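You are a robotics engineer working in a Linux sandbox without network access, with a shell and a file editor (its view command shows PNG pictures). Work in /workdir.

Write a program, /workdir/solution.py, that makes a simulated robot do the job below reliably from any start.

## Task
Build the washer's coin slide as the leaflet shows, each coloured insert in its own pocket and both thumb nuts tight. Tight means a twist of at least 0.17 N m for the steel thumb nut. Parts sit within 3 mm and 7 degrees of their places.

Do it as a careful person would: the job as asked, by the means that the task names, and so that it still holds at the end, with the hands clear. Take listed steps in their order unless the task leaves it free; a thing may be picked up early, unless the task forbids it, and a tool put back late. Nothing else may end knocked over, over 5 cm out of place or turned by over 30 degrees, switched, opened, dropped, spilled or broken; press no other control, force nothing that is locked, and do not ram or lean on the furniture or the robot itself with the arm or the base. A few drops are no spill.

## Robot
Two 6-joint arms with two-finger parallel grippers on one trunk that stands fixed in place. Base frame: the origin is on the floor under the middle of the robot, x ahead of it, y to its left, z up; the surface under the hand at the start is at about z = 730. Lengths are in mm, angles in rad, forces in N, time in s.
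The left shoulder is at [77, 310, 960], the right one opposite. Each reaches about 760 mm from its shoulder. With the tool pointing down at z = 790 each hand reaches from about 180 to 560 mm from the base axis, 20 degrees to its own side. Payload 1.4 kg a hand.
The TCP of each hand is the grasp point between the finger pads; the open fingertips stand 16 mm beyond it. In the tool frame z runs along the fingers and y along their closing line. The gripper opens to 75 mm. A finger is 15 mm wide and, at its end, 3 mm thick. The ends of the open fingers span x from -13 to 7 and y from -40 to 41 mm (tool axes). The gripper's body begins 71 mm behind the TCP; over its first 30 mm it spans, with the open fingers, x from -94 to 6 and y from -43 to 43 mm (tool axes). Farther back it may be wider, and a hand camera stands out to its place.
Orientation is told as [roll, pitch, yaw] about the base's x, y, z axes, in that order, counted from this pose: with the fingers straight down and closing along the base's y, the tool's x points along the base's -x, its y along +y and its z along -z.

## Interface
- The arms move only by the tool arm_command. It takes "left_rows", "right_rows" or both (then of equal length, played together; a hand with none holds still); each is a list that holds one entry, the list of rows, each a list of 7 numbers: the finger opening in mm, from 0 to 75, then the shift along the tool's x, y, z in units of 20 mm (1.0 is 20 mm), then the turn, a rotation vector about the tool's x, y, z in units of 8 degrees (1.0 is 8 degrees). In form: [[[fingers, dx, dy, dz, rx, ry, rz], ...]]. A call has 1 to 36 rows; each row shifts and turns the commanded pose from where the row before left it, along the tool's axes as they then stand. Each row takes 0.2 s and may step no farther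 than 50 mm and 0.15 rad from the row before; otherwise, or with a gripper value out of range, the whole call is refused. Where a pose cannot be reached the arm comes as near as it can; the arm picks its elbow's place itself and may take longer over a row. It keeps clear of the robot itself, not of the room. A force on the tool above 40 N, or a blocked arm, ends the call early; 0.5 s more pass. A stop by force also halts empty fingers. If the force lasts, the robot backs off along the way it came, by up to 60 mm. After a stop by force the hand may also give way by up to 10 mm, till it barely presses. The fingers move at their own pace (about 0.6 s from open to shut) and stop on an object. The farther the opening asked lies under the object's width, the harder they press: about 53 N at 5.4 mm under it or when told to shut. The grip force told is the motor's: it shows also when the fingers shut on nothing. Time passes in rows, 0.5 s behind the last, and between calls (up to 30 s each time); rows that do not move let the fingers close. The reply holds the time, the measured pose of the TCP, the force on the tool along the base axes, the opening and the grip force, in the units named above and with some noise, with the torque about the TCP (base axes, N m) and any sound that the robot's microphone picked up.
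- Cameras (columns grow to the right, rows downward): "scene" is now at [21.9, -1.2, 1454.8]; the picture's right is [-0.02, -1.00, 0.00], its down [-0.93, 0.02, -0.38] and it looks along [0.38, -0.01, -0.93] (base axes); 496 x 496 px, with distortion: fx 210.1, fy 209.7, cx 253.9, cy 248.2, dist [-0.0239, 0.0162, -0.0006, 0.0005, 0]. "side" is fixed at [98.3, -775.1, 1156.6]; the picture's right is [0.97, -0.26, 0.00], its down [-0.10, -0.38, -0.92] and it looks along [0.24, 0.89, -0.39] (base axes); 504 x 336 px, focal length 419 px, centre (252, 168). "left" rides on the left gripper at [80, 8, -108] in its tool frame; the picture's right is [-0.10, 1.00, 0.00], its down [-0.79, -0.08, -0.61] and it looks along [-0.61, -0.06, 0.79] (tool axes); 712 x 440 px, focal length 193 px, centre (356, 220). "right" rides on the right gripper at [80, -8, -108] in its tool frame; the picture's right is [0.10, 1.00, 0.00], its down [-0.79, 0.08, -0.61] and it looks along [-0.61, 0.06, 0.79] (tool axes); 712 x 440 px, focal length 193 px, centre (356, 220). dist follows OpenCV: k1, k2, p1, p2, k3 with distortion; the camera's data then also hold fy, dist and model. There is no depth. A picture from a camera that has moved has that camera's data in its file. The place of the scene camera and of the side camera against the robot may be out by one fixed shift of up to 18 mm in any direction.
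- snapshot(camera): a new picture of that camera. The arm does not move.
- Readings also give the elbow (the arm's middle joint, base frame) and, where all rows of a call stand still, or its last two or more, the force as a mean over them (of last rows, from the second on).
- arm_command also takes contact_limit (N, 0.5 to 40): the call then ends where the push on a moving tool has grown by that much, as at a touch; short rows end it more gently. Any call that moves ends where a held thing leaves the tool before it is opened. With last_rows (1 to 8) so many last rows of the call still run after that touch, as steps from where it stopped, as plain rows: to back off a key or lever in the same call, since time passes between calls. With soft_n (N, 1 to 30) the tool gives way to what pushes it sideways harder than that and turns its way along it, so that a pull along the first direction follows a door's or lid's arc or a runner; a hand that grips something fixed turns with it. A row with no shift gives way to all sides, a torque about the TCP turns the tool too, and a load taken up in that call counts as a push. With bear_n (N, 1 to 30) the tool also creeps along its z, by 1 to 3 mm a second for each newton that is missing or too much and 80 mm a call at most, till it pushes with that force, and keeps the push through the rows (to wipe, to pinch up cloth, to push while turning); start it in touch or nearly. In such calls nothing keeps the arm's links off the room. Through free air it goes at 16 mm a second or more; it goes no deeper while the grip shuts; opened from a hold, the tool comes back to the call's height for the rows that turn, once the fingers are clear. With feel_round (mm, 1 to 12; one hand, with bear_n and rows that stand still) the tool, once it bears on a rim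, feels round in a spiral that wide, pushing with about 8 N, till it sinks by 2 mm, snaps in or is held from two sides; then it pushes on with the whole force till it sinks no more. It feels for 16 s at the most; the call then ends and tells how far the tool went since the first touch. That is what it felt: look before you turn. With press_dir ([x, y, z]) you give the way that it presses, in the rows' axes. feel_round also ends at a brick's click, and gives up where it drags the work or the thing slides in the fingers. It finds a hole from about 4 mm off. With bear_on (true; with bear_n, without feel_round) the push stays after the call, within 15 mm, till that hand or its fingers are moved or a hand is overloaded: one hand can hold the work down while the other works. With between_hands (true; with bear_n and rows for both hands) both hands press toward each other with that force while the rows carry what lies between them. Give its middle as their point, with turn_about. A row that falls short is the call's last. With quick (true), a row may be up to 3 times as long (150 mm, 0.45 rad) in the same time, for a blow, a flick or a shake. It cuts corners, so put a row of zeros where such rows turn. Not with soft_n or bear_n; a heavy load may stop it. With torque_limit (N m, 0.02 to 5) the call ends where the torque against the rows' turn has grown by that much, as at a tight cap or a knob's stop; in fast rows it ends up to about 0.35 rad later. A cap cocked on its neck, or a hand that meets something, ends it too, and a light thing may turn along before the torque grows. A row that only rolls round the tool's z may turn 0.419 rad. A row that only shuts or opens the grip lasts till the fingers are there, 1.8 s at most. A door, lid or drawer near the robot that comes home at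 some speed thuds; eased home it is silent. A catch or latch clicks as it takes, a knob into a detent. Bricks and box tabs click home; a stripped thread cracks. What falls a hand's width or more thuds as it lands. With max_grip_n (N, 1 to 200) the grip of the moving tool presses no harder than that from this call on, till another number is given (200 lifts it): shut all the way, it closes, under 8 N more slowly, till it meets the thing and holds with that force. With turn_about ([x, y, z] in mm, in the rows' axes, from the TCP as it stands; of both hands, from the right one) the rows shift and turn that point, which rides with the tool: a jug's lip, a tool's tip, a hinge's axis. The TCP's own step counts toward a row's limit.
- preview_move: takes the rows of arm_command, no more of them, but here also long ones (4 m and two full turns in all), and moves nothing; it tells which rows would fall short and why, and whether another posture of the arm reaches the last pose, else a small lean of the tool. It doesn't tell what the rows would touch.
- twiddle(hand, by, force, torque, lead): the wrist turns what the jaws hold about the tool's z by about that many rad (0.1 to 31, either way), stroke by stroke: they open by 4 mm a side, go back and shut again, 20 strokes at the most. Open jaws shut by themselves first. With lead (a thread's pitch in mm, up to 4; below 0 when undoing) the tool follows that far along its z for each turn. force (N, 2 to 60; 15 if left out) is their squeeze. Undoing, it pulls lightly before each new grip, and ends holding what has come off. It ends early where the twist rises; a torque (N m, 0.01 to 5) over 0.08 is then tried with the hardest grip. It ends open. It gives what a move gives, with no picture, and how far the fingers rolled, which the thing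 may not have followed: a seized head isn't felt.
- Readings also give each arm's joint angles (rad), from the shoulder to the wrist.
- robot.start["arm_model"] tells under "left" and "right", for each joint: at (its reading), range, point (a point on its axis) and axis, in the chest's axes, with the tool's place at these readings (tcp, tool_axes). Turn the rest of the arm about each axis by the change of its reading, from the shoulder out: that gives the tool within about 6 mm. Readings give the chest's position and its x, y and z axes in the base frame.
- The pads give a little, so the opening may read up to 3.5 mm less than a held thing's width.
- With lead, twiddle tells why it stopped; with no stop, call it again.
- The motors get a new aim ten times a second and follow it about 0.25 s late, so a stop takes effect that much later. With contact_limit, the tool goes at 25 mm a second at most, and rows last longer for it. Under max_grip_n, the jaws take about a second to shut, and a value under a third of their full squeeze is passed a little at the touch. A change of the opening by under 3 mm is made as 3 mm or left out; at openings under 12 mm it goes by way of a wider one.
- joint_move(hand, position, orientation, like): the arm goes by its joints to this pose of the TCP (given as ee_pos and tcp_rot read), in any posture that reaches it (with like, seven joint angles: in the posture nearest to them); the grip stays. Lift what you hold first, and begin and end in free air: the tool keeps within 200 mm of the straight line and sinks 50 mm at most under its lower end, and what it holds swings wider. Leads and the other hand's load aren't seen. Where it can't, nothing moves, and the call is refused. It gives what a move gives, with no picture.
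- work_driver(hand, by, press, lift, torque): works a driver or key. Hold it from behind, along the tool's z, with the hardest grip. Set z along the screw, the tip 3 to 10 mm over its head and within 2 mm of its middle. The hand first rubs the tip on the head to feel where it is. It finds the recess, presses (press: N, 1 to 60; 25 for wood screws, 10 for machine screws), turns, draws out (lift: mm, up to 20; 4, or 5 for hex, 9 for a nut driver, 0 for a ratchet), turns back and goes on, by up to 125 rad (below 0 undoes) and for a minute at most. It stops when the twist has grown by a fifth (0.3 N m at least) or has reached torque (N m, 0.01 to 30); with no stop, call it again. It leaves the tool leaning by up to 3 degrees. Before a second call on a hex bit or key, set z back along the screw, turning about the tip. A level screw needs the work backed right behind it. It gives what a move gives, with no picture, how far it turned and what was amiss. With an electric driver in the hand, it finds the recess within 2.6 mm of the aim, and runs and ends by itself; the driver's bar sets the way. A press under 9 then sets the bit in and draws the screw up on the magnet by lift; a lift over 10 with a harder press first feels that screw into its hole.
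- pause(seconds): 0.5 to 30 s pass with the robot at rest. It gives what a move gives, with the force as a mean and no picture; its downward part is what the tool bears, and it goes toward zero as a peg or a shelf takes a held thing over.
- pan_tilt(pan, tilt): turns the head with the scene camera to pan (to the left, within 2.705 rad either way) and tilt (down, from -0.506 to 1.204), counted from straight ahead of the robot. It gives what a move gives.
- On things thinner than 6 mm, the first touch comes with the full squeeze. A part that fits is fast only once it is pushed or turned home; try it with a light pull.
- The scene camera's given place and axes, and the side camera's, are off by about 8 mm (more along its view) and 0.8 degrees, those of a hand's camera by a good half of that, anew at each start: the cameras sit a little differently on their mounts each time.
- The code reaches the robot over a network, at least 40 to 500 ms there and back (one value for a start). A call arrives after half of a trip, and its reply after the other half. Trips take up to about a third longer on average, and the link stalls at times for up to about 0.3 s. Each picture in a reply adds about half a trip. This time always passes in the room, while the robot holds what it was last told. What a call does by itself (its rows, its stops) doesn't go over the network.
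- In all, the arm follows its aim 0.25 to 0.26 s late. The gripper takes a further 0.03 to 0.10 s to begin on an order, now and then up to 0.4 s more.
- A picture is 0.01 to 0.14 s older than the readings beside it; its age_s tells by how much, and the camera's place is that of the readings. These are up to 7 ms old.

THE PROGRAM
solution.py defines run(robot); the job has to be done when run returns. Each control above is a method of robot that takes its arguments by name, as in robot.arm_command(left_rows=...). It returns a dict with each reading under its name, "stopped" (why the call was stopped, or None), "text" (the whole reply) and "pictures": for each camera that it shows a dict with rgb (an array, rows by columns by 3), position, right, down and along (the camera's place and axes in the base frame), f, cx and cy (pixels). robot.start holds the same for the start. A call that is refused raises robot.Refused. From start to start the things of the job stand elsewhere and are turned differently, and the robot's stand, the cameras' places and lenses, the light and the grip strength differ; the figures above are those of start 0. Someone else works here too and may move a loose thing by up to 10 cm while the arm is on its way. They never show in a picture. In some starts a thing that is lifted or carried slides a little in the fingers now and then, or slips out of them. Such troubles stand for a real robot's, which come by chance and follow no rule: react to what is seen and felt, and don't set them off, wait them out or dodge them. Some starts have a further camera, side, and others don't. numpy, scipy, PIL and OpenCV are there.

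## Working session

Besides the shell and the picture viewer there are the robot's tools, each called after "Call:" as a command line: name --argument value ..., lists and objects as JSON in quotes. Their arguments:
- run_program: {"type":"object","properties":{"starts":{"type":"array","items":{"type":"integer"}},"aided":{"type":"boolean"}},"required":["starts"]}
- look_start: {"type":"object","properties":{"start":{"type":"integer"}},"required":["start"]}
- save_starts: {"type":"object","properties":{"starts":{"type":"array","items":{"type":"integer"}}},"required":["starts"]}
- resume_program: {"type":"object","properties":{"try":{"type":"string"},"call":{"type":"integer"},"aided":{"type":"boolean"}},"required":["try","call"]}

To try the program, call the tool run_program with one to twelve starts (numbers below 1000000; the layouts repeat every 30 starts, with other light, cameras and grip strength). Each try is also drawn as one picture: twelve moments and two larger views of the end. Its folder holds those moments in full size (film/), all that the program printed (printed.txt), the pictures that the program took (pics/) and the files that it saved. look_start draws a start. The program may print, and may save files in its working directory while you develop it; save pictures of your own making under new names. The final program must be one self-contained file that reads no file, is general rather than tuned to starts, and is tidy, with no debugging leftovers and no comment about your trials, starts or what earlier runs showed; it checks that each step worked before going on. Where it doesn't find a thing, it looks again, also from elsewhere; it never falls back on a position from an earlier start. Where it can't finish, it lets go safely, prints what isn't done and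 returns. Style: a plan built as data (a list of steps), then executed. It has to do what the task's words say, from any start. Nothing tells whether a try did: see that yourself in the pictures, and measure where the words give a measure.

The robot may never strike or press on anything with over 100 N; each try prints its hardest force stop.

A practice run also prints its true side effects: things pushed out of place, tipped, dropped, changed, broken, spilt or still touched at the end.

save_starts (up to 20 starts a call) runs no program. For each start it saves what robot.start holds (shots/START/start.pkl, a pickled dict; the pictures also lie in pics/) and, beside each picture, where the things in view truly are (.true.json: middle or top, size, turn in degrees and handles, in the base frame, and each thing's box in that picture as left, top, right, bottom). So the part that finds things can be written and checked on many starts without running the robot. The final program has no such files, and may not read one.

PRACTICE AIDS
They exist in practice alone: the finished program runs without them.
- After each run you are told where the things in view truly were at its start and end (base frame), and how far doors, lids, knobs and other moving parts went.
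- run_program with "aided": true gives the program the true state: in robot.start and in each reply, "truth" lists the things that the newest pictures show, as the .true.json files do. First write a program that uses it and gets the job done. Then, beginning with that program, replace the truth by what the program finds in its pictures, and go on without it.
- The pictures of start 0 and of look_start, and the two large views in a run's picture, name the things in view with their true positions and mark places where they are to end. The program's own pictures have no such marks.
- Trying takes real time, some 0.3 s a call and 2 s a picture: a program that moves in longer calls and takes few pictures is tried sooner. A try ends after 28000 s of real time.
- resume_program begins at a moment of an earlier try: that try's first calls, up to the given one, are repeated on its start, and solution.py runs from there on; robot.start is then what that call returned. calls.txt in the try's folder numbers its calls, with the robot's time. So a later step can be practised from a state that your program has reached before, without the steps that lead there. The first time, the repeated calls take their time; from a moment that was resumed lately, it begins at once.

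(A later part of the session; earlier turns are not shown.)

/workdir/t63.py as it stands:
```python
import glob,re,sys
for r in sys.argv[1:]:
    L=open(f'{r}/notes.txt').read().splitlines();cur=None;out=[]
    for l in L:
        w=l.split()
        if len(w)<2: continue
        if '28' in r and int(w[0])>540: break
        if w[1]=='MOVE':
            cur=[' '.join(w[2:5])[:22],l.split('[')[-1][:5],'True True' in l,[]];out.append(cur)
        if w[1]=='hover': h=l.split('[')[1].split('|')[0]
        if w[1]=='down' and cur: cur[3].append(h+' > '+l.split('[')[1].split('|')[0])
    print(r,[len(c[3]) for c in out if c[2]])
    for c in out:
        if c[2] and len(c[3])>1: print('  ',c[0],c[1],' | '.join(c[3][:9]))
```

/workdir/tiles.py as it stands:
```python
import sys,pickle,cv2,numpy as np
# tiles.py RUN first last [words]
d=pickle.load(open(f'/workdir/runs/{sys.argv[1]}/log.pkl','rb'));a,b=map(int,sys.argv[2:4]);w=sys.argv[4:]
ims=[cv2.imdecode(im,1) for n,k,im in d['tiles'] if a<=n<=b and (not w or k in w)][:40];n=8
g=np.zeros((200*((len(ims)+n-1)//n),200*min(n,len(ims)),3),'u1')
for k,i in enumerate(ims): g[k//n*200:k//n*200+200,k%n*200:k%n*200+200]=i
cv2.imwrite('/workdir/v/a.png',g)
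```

```bash
cd /workdir; python t63.py runs/026*; for r in runs/026*; do echo == $r; grep -h "MISHAP\|inspect\|searched\|missing\|UNFIN\|REST\|gone\|SLID" $r/notes.txt | cut -c1-210; done
```

```text
runs/026_start16 [1, 2, 1, 1, 1, 1, 1, 1, 2, 1, 3, 1, 1, 1, 1, 1, 0, 1, 1]
   guide roller left -0.61 0.5 -0.3 0.1 > -2.6 1.0 0.8 | 0.6 -0.5 0.1 > -1.9 0.8 3.7
   black insert right -0.71 -0.4 -0.1 -0.9 > -1.3 -0.4 1.8 | 0.4 0.3 0.3 > -0.8 -0.6 7.5
   blue insert left -0.61 0.3 -0.2 -2.0 > -0.8 1.0 1.1 | -0.1 0.1 -0.9 > -1.2 0.7 1.4 | 0.5 -0.4 0.2 > -1.6 0.5 4.3
runs/026_start18 [1, 1, 1, 1, 3, 7, 1, 1, 1, 5, 1, 1, 1, 4, 1, 1, 1, 1]
   coin carrier right -0.00 0.2 -0.1 -1.1 > -1.4 -1.2 0.5 | 0.2 -0.4 0.9 > 0.8 -1.0 0.4 | -0.4 0.2 0.8 > 0.2 0.2 6.9
   ratchet bar right 0.00  0.0 0.2 0.5 > 1.2 1.2 0.2 | 0.4 0.3 1.4 > 0.8 0.9 0.1 | -0.5 -0.0 1.0 > 0.2 0.8 0.1 | 0.6 0.6 -0.7 > 1.9 1.9 0.1 | 0.2 -0.3 1.4 > 1.1 0.7 0.2 | -0.6 0.4 0.1 > 0.5 1.1 0.2 | 0.1 0.3 -0.6 > 0.2 0.1 4.8
   yellow insert right -0.00 -0.5 -0.6 -0.9 > 1.6 0.3 0.2 | -0.3 -0.4 1.2 > 1.0 -0.0 0.2 | 0.2 -0.0 -0.7 > -0.1 -0.1 0.2 | 0.4 0.2 -1.9 > 2.2 0.9 0.2 | -0.4 -0.1 0.3 > -0.8 -0.6 5.5
   black insert right -0.00 -0.3 0.3 -1.6 > 2.3 1.4 0.9 | -0.1 -0.1 0.8 > 1.7 0.8 0.9 | 0.2 0.0 -0.3 > 2.0 0.8 0.9 | 0.4 0.3 -0.6 > -0.4 -0.1 5.8
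runs/026_start28 [1, 2, 1, 1, 4, 1, 1, 1, 1, 1, 1, 1, 1, 1]
   guide roller left 0.13  0.1 -0.3 0.2 > -3.1 1.8 -0.7 | -0.1 -0.0 -0.1 > -0.6 0.3 5.5
   coin carrier left -0.00 0.5 -0.4 -0.9 > 2.0 -1.7 1.4 | -1.2 0.8 1.0 > 0.2 -0.3 1.6 | -1.0 0.6 1.2 > -3.7 2.4 0.2 | 0.1 -0.1 1.6 > -1.4 0.9 3.9
runs/026_start9 [0, 1, 1, 1, 1, 10, 0, 0, 1, 1, 1, 0, 0, 0, 0, 0, 0]
   coin carrier right 0.00  0.4 0.4 -0.2 > -1.9 -1.9 0.4 | 0.0 0.4 -0.5 > 0.7 -4.7 1.1 | 0.4 -0.3 0.2 > -3.5 -2.8 0.1 | 0.4 0.1 -1.4 > -1.6 -1.8 0.1 | 0.5 -0.4 0.1 > -0.4 -0.7 0.1 | -0.1 0.3 0.4 > 0.0 -0.2 1.0 | 0.6 0.3 -1.2 > -2.8 -1.1 0.4 | -0.2 -0.1 0.2 > -0.9 -2.0 0.9 | 0.4 -0.1 -0.9 > -2.0 -1.2 0.2
== runs/026_start16
54 missing [] leaflet [171 66 0]
142 SLID [-0.6 0.6 -1.6|-1.4 -1.4 0.0]
186 SLID [0.1 0.2 -4.9|-0.7 0.2 0.0]
295 inspect return spring 0.30 0.41 lead 40.87 [-0.23 0.20 0.21] [-1.00 0.01 0.01] [-1.00 -0.01 0.02] #116(0.62) #117(0.58) #118(0.67) #119(0.61) T[-2 -0 -0.3] tilt0
311 SLID [0.0 0.4 -1.1|0.8 -0.0 -0.0]
329 inspect return spring 0.22 0.40 lead 40.39 [0.25 0.12 0.23] [-1.00 -0.01 -0.00] [-0.00 1.00 0.01] #131(0.65) #132(0.63) #133(0.66) #134(0.55) T[-1 -0 -0.3] tilt0
351 SLID [1.0 -0.0 0.2|-0.0 -0.4 0.0]
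445 SLID [1.3 0.0 3.2|-0.0 1.4 0.0]
500 SLID [0.9 0.0 2.3|-0.0 1.8 -0.0]
511 inspect black insert 0.38 0.50 lead 2.77 [0.26 -0.25 -0.03] [1.00 0.00 -0.00] [1.00 -0.00 -0.00] #197(0.70) #198(0.71) #199(0.65) #200(0.64) T[-0 0 -0.0] tilt90
542 inspect black insert 0.32 0.50 lead 1.69 [-0.26 0.12 0.13] [-0.00 -0.00 1.00] [-0.00 0.01 1.00] #211(0.69) #212(0.59) #213(0.74) #214(0.68) T[-0 1 -1.1] tilt0
620 inspect thumb nut 0.35 0.42 lead 1.69 [0.13 -0.60 -0.51] [0.24 0.16 0.96] [0.29 0.14 0.95] #241(0.62) #242(0.67) #243(0.67) #244(0.62)
631 MISHAP the thumb nut slipped
644 searched [-262 -109 -489 -232] []
652 inspect thumb nut 0.38 0.42 lead 1.63 [-0.11 0.12 0.02] [0.33 -0.00 0.94] [0.28 0.04 0.96] #254(0.63) #255(0.64) #256(0.69) #257(0.57)
694 inspect thumb nut 0.39 0.43 lead 2.41 [0.66 0.03 -0.59] [-0.00 -0.00 1.00] [-0.00 -0.00 1.00] #269(0.60) #270(0.72) #271(0.67) #272(0.72)
== runs/026_start18
54 missing [] leaflet [179 -9 0]
201 inspect ratchet bar 0.35 0.43 lead 1.98 [-0.15 -0.91 0.83] [0.00 -0.00 -1.00] [-0.00 0.04 -1.00] #83(0.36) #84(0.73) #85(0.49) #86(0.48) T[0 -0 -1.5] tilt180
227 inspect ratchet bar 0.53 0.41 lead 2.94 [-0.24 -0.55 -1.29] [0.00 -1.00 0.00] [-0.00 1.00 -0.00] #95(0.59) #96(0.70) #97(0.47) #98(0.52) T[-0 -1 -0.1] tilt90
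256 inspect ratchet bar 0.38 0.50 lead 4.89 [1.75 -0.71 0.58] [-0.00 -0.00 1.00] [-0.00 0.00 1.00] #108(0.58) #109(0.57) #110(0.50) #111(0.48) T[1 0 -0.8] tilt0
393 SLID [-0.9 -0.0 -0.3|0.0 5.0 0.0]
531 inspect green insert 0.23 0.55 lead 13.04 [0.12 -0.60 0.98] [0.00 -0.00 1.00] [0.00 -0.01 1.00] #212(0.44) #213(0.43) #214(0.57) #215(0.63) T[0 -0 -1.0] tilt0
539 inspect yellow insert 0.30 0.37 lead 1.13 [0.40 0.28 -0.02] [-0.00 1.00 0.00] [0.00 1.00 0.00] #217(0.43) #218(0.68) #219(0.53) #220(0.43) T[1 -1 -0.0] tilt90
545 inspect yellow insert 0.30 0.41 lead 1.03 [0.19 0.39 0.12] [-0.00 1.00 0.00] [-0.00 1.00 0.00] #222(0.35) #223(0.45) #224(0.47) T[1 -1 -0.2] tilt90
551 inspect yellow insert 0.30 0.43 lead 1.04 [0.12 0.42 0.20] [-0.00 1.00 0.00] [0.00 1.00 0.00] #226(0.47) #227(0.50) #228(0.35) T[1 -1 -0.3] tilt90
565 SLID [-0.1 -0.4 0.9|-2.6 -0.0 -0.1]
583 inspect yellow insert 0.37 0.52 lead 3.18 [0.12 0.79 -0.59] [-0.00 1.00 0.00] [-0.00 1.00 -0.00] #239(0.43) #240(0.47) #241(0.56) #242(0.40) T[1 0 -0.2] tilt90
605 SLID [0.6 -0.1 -0.6|-0.0 -0.3 0.0]
617 inspect yellow insert 0.49 0.61 lead 19.82 [0.60 0.77 1.18] [0.00 0.00 1.00] [0.02 0.00 1.00] #253(0.48) #254(0.54) #255(0.44) #256(0.57) T[1 -1 -1.3] tilt0
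== runs/026_start28
54 missing [] leaflet [167 -89 0]
250 inspect coin carrier 0.56 0.54 lead 2.60 [-0.27 -0.66 0.55] [-0.07 0.01 1.00] [-0.07 0.00 1.00] #96(0.73) #97(0.69) #98(0.73) #99(0.64) T[1 -1 1.2] tilt4
290 inspect ratchet bar 0.43 0.62 lead 5.54 [0.01 -0.04 0.05] [0.00 1.00 0.00] [0.00 1.00 -0.00] #112(0.68) #113(0.66) #114(0.72) #115(0.68) T[0 0 -0.2] tilt90
323 inspect ratchet bar 0.36 0.39 lead 6.68 [-0.26 -0.15 0.54] [0.00 0.01 1.00] [-0.01 -0.00 1.00] #126(0.64) #127(0.72) #128(0.70) #129(0.64) T[0 -0 -1.2] tilt0
367 inspect return spring 0.25 0.42 lead 41.64 [0.13 0.38 1.49] [-1.00 0.01 0.00] [-1.00 0.03 0.03] #143(0.71) #144(0.52) #145(0.66) #146(0.60) T[1 0 -1.1] tilt0
550 inspect black insert 0.31 0.54 lead 2.76 [0.04 -0.13 -0.02] [0.00 1.00 -0.00] [-0.00 1.00 -0.01] #213(0.69) #214(0.62) #215(0.79) #216(0.67) T[1 0 -0.0] tilt90
603 inspect black insert 0.51 0.53 lead 1.91 [0.11 0.20 0.04] [-0.00 0.00 1.00] [-0.01 -0.00 1.00] #235(0.76) #236(0.79) #237(0.68) #238(0.63) T[1 -0 -0.7] tilt0
668 MISHAP the thumb nut is not there
678 inspect thumb nut 0.38 0.23 lead 5.19 [-0.06 0.10 0.00] [-0.00 -0.00 1.00] [0.00 -0.00 1.00] #265(0.43) #266(0.51) #267(0.63) #268(0.71)
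684 inspect thumb nut 0.38 0.20 lead 5.29 [-0.22 0.08 0.01] [-0.00 -0.00 1.00] [0.00 -0.00 1.00] #270(0.74) #271(0.49) #272(0.55)
690 inspect thumb nut 0.38 0.20 lead 5.31 [-0.18 0.10 -0.02] [-0.00 -0.00 1.00] [0.00 -0.00 1.00] #274(0.58) #275(0.49) #276(0.73)
698 searched [-262 -98 -155 102] []
706 inspect thumb nut 0.37 0.24 lead 4.89 [0.18 0.49 0.02] [-0.00 -0.00 1.00] [0.00 -0.00 1.00] #283(0.52) #284(0.42) #285(0.62) #286(0.71)
718 MISHAP the thumb nut slipped
732 searched [-192 65 -124 133] []
740 inspect thumb nut 0.48 0.46 lead 4.83 [0.16 0.24 -0.06] [-0.00 0.00 1.00] [0.00 0.00 1.00] #297(0.71) #298(0.63) #299(0.66) #300(0.59)
774 SLID [-0.9 -0.1 -0.4|0.0 3.6 -0.0]
== runs/026_start9
54 missing [] leaflet [163 -3 0]
58 MISHAP the guide roller is not there
68 inspect guide roller 0.52 0.02 lead 2.31 [10 -9 1] [0.00 -0.00 1.00] [-0.98 0.11 0.18] #32(0.49) #33(0.41) #34(0.44) #35(0.48) T[76 55 -1.4] tilt0
78 searched [-134 121 13 269] []
86 inspect guide roller 0.48 0.45 lead 72.49 [0.09 0.60 -0.81] [0.02 -0.02 1.00] [0.00 0.00 1.00] #43(0.50) #44(0.62) #45(0.49) #46(0.45) T[1 -2 0.0] tilt0
174 inspect guide roller 0.25 0.38 lead 37.75 [-0.20 -0.10 0.53] [-0.99 -0.12 0.05] [-0.99 -0.16 0.01] #78(0.43) #79(0.47) #80(0.48) #81(0.48) T[1 -2 -0.5] tilt90
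335 MISHAP the ratchet bar is not there
345 inspect ratchet bar 0.35 0.49 lead 3.24 [-0.04 0.26 0.10] [-0.00 0.00 1.00] [0.00 0.00 1.00] #140(0.52) #141(0.59) #142(0.61) #143(0.46) T[1 -0 -0.6] tilt0
349 MISHAP the ratchet bar is not there
360 inspect ratchet bar 0.49 0.47 lead 3.29 [0.05 -0.20 -0.11] [0.00 0.00 1.00] [0.00 0.00 1.00] #146(0.62) #147(0.52) #148(0.59) #149(0.48) T[1 0 -0.5] tilt0
440 inspect return spring 0.24 0.28 lead 27.66 [-0.00 -0.17 0.04] [-1.00 -0.00 -0.00] [-1.00 0.01 0.02] #178(0.50) #179(0.48) #180(0.51) #181(0.51) T[2 -1 -0.2] tilt0
444 MISHAP the black insert is not there
456 inspect black insert 0.47 0.46 lead 1.55 [-0.15 0.07 -0.01] [-0.00 0.00 1.00] [-0.00 0.00 1.00] #184(0.46) #185(0.44) #186(0.53) #187(0.37) T[1 0 -0.5] tilt0
460 MISHAP the black insert is not there
472 inspect black insert 0.46 0.48 lead 1.34 [0.02 -0.09 0.03] [-0.00 0.00 1.00] [-0.00 0.00 1.00] #190(0.47) #191(0.42) #192(0.53) #193(0.36) T[1 0 -0.5] tilt0
478 inspect black insert 0.46 0.44 lead 1.26 [0.10 0.25 0.08] [-0.00 0.00 1.00] [0.00 0.00 1.00] #195(0.37) #196(0.43) #197(0.49) T[1 -0 -0.6] tilt0
484 inspect black insert 0.46 0.45 lead 1.33 [0.06 0.30 0.09] [-0.00 0.00 1.00] [0.00 0.00 1.00] #199(0.50) #200(0.41) #201(0.40) T[1 -0 -0.6] tilt0
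488 MISHAP the black insert is not there
500 inspect black insert 0.45 0.46 lead 1.68 [-0.06 -0.32 -0.09] [0.00 0.00 1.00] [-0.00 0.00 1.00] #204(0.48) #205(0.42) #206(0.54) #207(0.36) T[1 0 -0.5] tilt0
504 MISHAP the black insert is not there
516 inspect black insert 0.46 0.45 lead 1.28 [-0.04 0.09 -0.01] [-0.00 0.00 1.00] [0.00 0.00 1.00] #210(0.48) #211(0.42) #212(0.53) #213(0.36) T[1 0 -0.5] tilt0
522 inspect black insert 0.46 0.43 lead 1.50 [0.09 0.29 0.06] [-0.00 0.00 1.00] [0.00 0.00 1.00] #215(0.38) #216(0.44) #217(0.50) T[1 -0 -0.6] tilt0
527 MISHAP the black insert is not there
539 inspect black insert 0.43 0.44 lead 1.53 [-0.05 -0.39 -0.07] [0.00 0.00 1.00] [-0.00 0.00 1.00] #220(0.47) #221(0.42) #222(0.53) #223(0.37) T[1 0 -0.5] tilt0
543 MISHAP the black insert is not there
555 inspect black insert 0.44 0.44 lead 1.53 [0.00 0.03 0.02] [-0.00 0.00 1.00] [-0.00 0.00 1.00] #226(0.47) #227(0.42) #228(0.54) #229(0.36) T[1 0 -0.5] tilt0
555 UNFINISHED dev cap
```

```bash
cd /workdir; grep -n "MOVE\|refit\|over" runs/026_start9/notes.txt | awk -F'[: ]' '$2>325' | cut -c1-190 | head -40; python tiles.py 026_start9 138 208 refit; cp v/a.png v/b.png; grep -A22 "^66[0-9] MOVE" runs/026_start28/notes.txt | cut -c1-200; grep -A9 "^620 MOVE" runs/026_start16/notes.txt | cut -c1-200;  python tiles.py 026_start28 262 291
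```

```text
293:332 refit coin carrier 0.51 [0.45 1.28 -0.98] #137(0.66) T[1 -1 1.2] tilt0
296:332 MOVE ratchet bar right [-210 -97 11] True True 1.74 51.00 [0.00 -0.00 -1.00] [-0.00 0.00 -1.00]
298:335 refit ratchet bar 0.03 [0.30 -0.18 0.00] #138(0.37) T[1 0 -0.5] tilt0
301:345 MOVE ratchet bar left [-210 -97 11] True True 2.38 51.00 [0.00 0.00 -1.00] [-0.00 0.00 -1.00]
303:349 refit ratchet bar -0.04 [-0.08 -0.19 -0.00] #144(0.32) T[1 0 -0.6] tilt0
306:360 MOVE ratchet bar right [-210 -97 11] True True 3.54 12.00 [0.50 0.00 -0.87] [0.50 0.00 -0.87]
308:363 refit ratchet bar 0.49 [-0.04 0.36 0.11] #150(0.59) T[1 -0 -0.6] tilt0
309:363 over [-10.4 -5.8 3.5|-1.0 1.1 0.7]
311:367 refit ratchet bar 0.60 [-0.10 -0.03 0.22] #151(0.58) T[1 -0 -0.9] tilt0
321:374 hover [2.2 2.5 1.5|0.7 -0.3 -0.1]
324:377 hover [-0.5 0.4 -0.1|-0.0 0.2 -0.0]
332:384 refit ratchet bar 0.53 [-0.25 -0.36 -0.29] #158(0.60) T[1 -1 0.8] tilt0
335:384 MOVE return spring left [93 275 7] True True 0.57 15.00 [-0.00 0.00 -1.00] [-0.00 -0.00 -1.00]
337:388 refit return spring 0.56 [-0.18 0.71 0.01] #159(0.75) T[1 -2 0.7] tilt0
338:388 over [-1.7 1.5 1.3|0.3 -0.2 -1.0]
340:391 refit return spring 0.50 [0.33 0.25 0.04] #160(0.73) T[1 -3 0.6] tilt0
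350:398 hover [-0.1 0.3 -1.7|-0.1 -0.1 0.2]
358:405 refit return spring 0.40 [-0.39 0.05 -0.17] #166(0.42) T[1 -1 0.7] tilt0
361:405 MOVE return spring left [-90 125 7] True True 1.06 15.00 [-0.26 -0.00 -0.97] [-0.26 -0.00 -0.97]
363:408 refit return spring 0.63 [0.08 -0.23 0.06] #167(0.44) T[2 -1 0.6] tilt0
364:408 over [0.3 4.1 1.1|0.7 -0.3 -1.0]
366:411 refit return spring 0.50 [-0.05 0.23 0.04] #168(0.45) T[2 -1 0.6] tilt0
369:414 refit return spring 0.49 [-0.18 0.13 -0.01] #169(0.46) T[2 -1 0.6] tilt0
379:421 hover [-2.1 -0.2 -0.6|0.2 0.2 0.1]
382:425 hover [-0.6 0.0 -0.2|0.2 -0.3 -1.1]
390:432 refit return spring 0.24 [0.31 -0.60 0.70] #176(0.45) T[2 -1 -0.2] tilt0
394:440 MOVE black insert right [-213 49 13] True True 0.78 26.00 [0.00 -0.00 -1.00] [-0.00 0.00 -1.00]
396:444 refit black insert -0.02 [0.43 -0.21 0.03] #182(0.44) T[1 0 -0.5] tilt0
399:456 MOVE black insert right [-213 49 13] True True 0.82 26.00 [0.00 -0.00 -1.00] [-0.00 0.00 -1.00]
401:460 refit black insert 0.02 [0.35 -0.75 0.02] #188(0.43) T[1 1 -0.5] tilt0
406:484 MOVE black insert right [-213 49 14] True True 1.27 26.00 [0.00 0.00 -1.00] [-0.00 0.00 -1.00]
408:488 refit black insert 0.01 [-0.12 -0.24 -0.01] #202(0.44) T[1 0 -0.6] tilt0
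411:500 MOVE black insert right [-213 49 13] True True 1.28 26.00 [0.00 -0.00 -1.00] [-0.00 0.00 -1.00]
413:504 refit black insert 0.01 [-0.13 0.11 -0.00] #208(0.42) T[2 0 -0.5] tilt0
417:522 MOVE black insert right [-213 49 14] True True 1.27 26.00 [0.00 0.00 -1.00] [-0.00 0.00 -1.00]
419:527 refit black insert 0.00 [-0.27 -0.06 -0.01] #218(0.44) T[2 -0 -0.5] tilt0
422:539 MOVE black insert right [-213 49 13] True True 1.27 26.00 [0.00 -0.00 -1.00] [-0.00 0.00 -1.00]
424:543 refit black insert 0.01 [-0.05 0.33 -0.00] #224(0.42) T[1 -0 -0.5] tilt0
665 MOVE thumb nut left [-227 -27 11] True True 0.54 24.60 [0.13 -0.00 -0.99] [0.13 -0.00 -0.99]
668   track -0.00 -0.00 [0.0 0.8 0.0|-0.3 -0.0 0.0]
668 refit thumb nut -0.00 [0.04 0.71 -0.00] #263(0.48)
668 MISHAP the thumb nut is not there
678 inspect thumb nut 0.38 0.23 lead 5.19 [-0.06 0.10 0.00] [-0.00 -0.00 1.00] [0.00 -0.00 1.00] #265(0.43) #266(0.51) #267(0.63) #268(0.71)
684 inspect thumb nut 0.38 0.20 lead 5.29 [-0.22 0.08 0.01] [-0.00 -0.00 1.00] [0.00 -0.00 1.00] #270(0.74) #271(0.49) #272(0.55)
690 inspect thumb nut 0.38 0.20 lead 5.31 [-0.18 0.10 -0.02] [-0.00 -0.00 1.00] [0.00 -0.00 1.00] #274(0.58) #275(0.49) #276(0.73)
698 searched [-262 -98 -155 102] []
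706 inspect thumb nut 0.37 0.24 lead 4.89 [0.18 0.49 0.02] [-0.00 -0.00 1.00] [0.00 -0.00 1.00] #283(0.52) #284(0.42) #285(0.62) #286(0.71)
706 MOVE thumb nut left [-227 -27 11] True True 0.59 24.60 [0.26 -0.00 -0.97] [0.26 -0.00 -0.97]
710   track 0.49 0.50 [0.0 0.0 -0.5|0.3 -0.6 -0.4]
710 refit thumb nut 0.49 [-0.14 -0.06 -0.11] #287(0.81)
710 over [-8.5 4.0 1.3|0.5 1.3 -1.2]
714   track 0.01 0.02 [1.1 0.6 -0.1|0.3 0.1 -0.2]
714 refit thumb nut 0.01 [0.56 0.29 0.02] #288(0.63)
714 at [-1.5 0.9 0.2|0.4 0.2 0.2]
715 width 23.30 24.60 33.80
716 closed -0.02 [-0.02 0.09 0.69] [-0.00 0.00 0.00] #289(0.62)
717 lifted [2.6 -2.8 -0.3|-0.3 -0.7 -0.1]
718 MISHAP the thumb nut slipped
732 searched [-192 65 -124 133] []
740 inspect thumb nut 0.48 0.46 lead 4.83 [0.16 0.24 -0.06] [-0.00 0.00 1.00] [0.00 0.00 1.00] #297(0.71) #298(0.63) #299(0.66) #300(0.59)
740 MOVE thumb nut left [-104 -13 11] True True 0.52 24.60 [0.00 0.00 -1.00] [-0.00 -0.00 -1.00]
620 MOVE thumb nut left [-239 -362 2] True True 1.69 24.60 [-0.58 0.16 -0.80] [-0.79 -0.00 -0.61]
624   track 0.38 0.38 [-0.7 0.3 0.5|0.4 0.1 0.1]
624 refit thumb nut 0.38 [-0.97 -0.13 0.19] #245(0.75)
624 over [3.2 1.9 0.2|0.4 0.0 0.4]
628   track 0.35 0.37 [0.6 0.7 0.4|0.3 1.3 1.8]
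628 refit thumb nut 0.35 [0.31 0.12 0.06] #246(0.67)
628 at [0.8 -0.3 -1.5|0.4 0.4 0.7]
629 width 23.40 24.60 32.30
630 closed 0.30 [-0.07 -0.11 0.41] [-0.00 -0.00 0.00] #247(0.68)
631 MISHAP the thumb nut slipped
```

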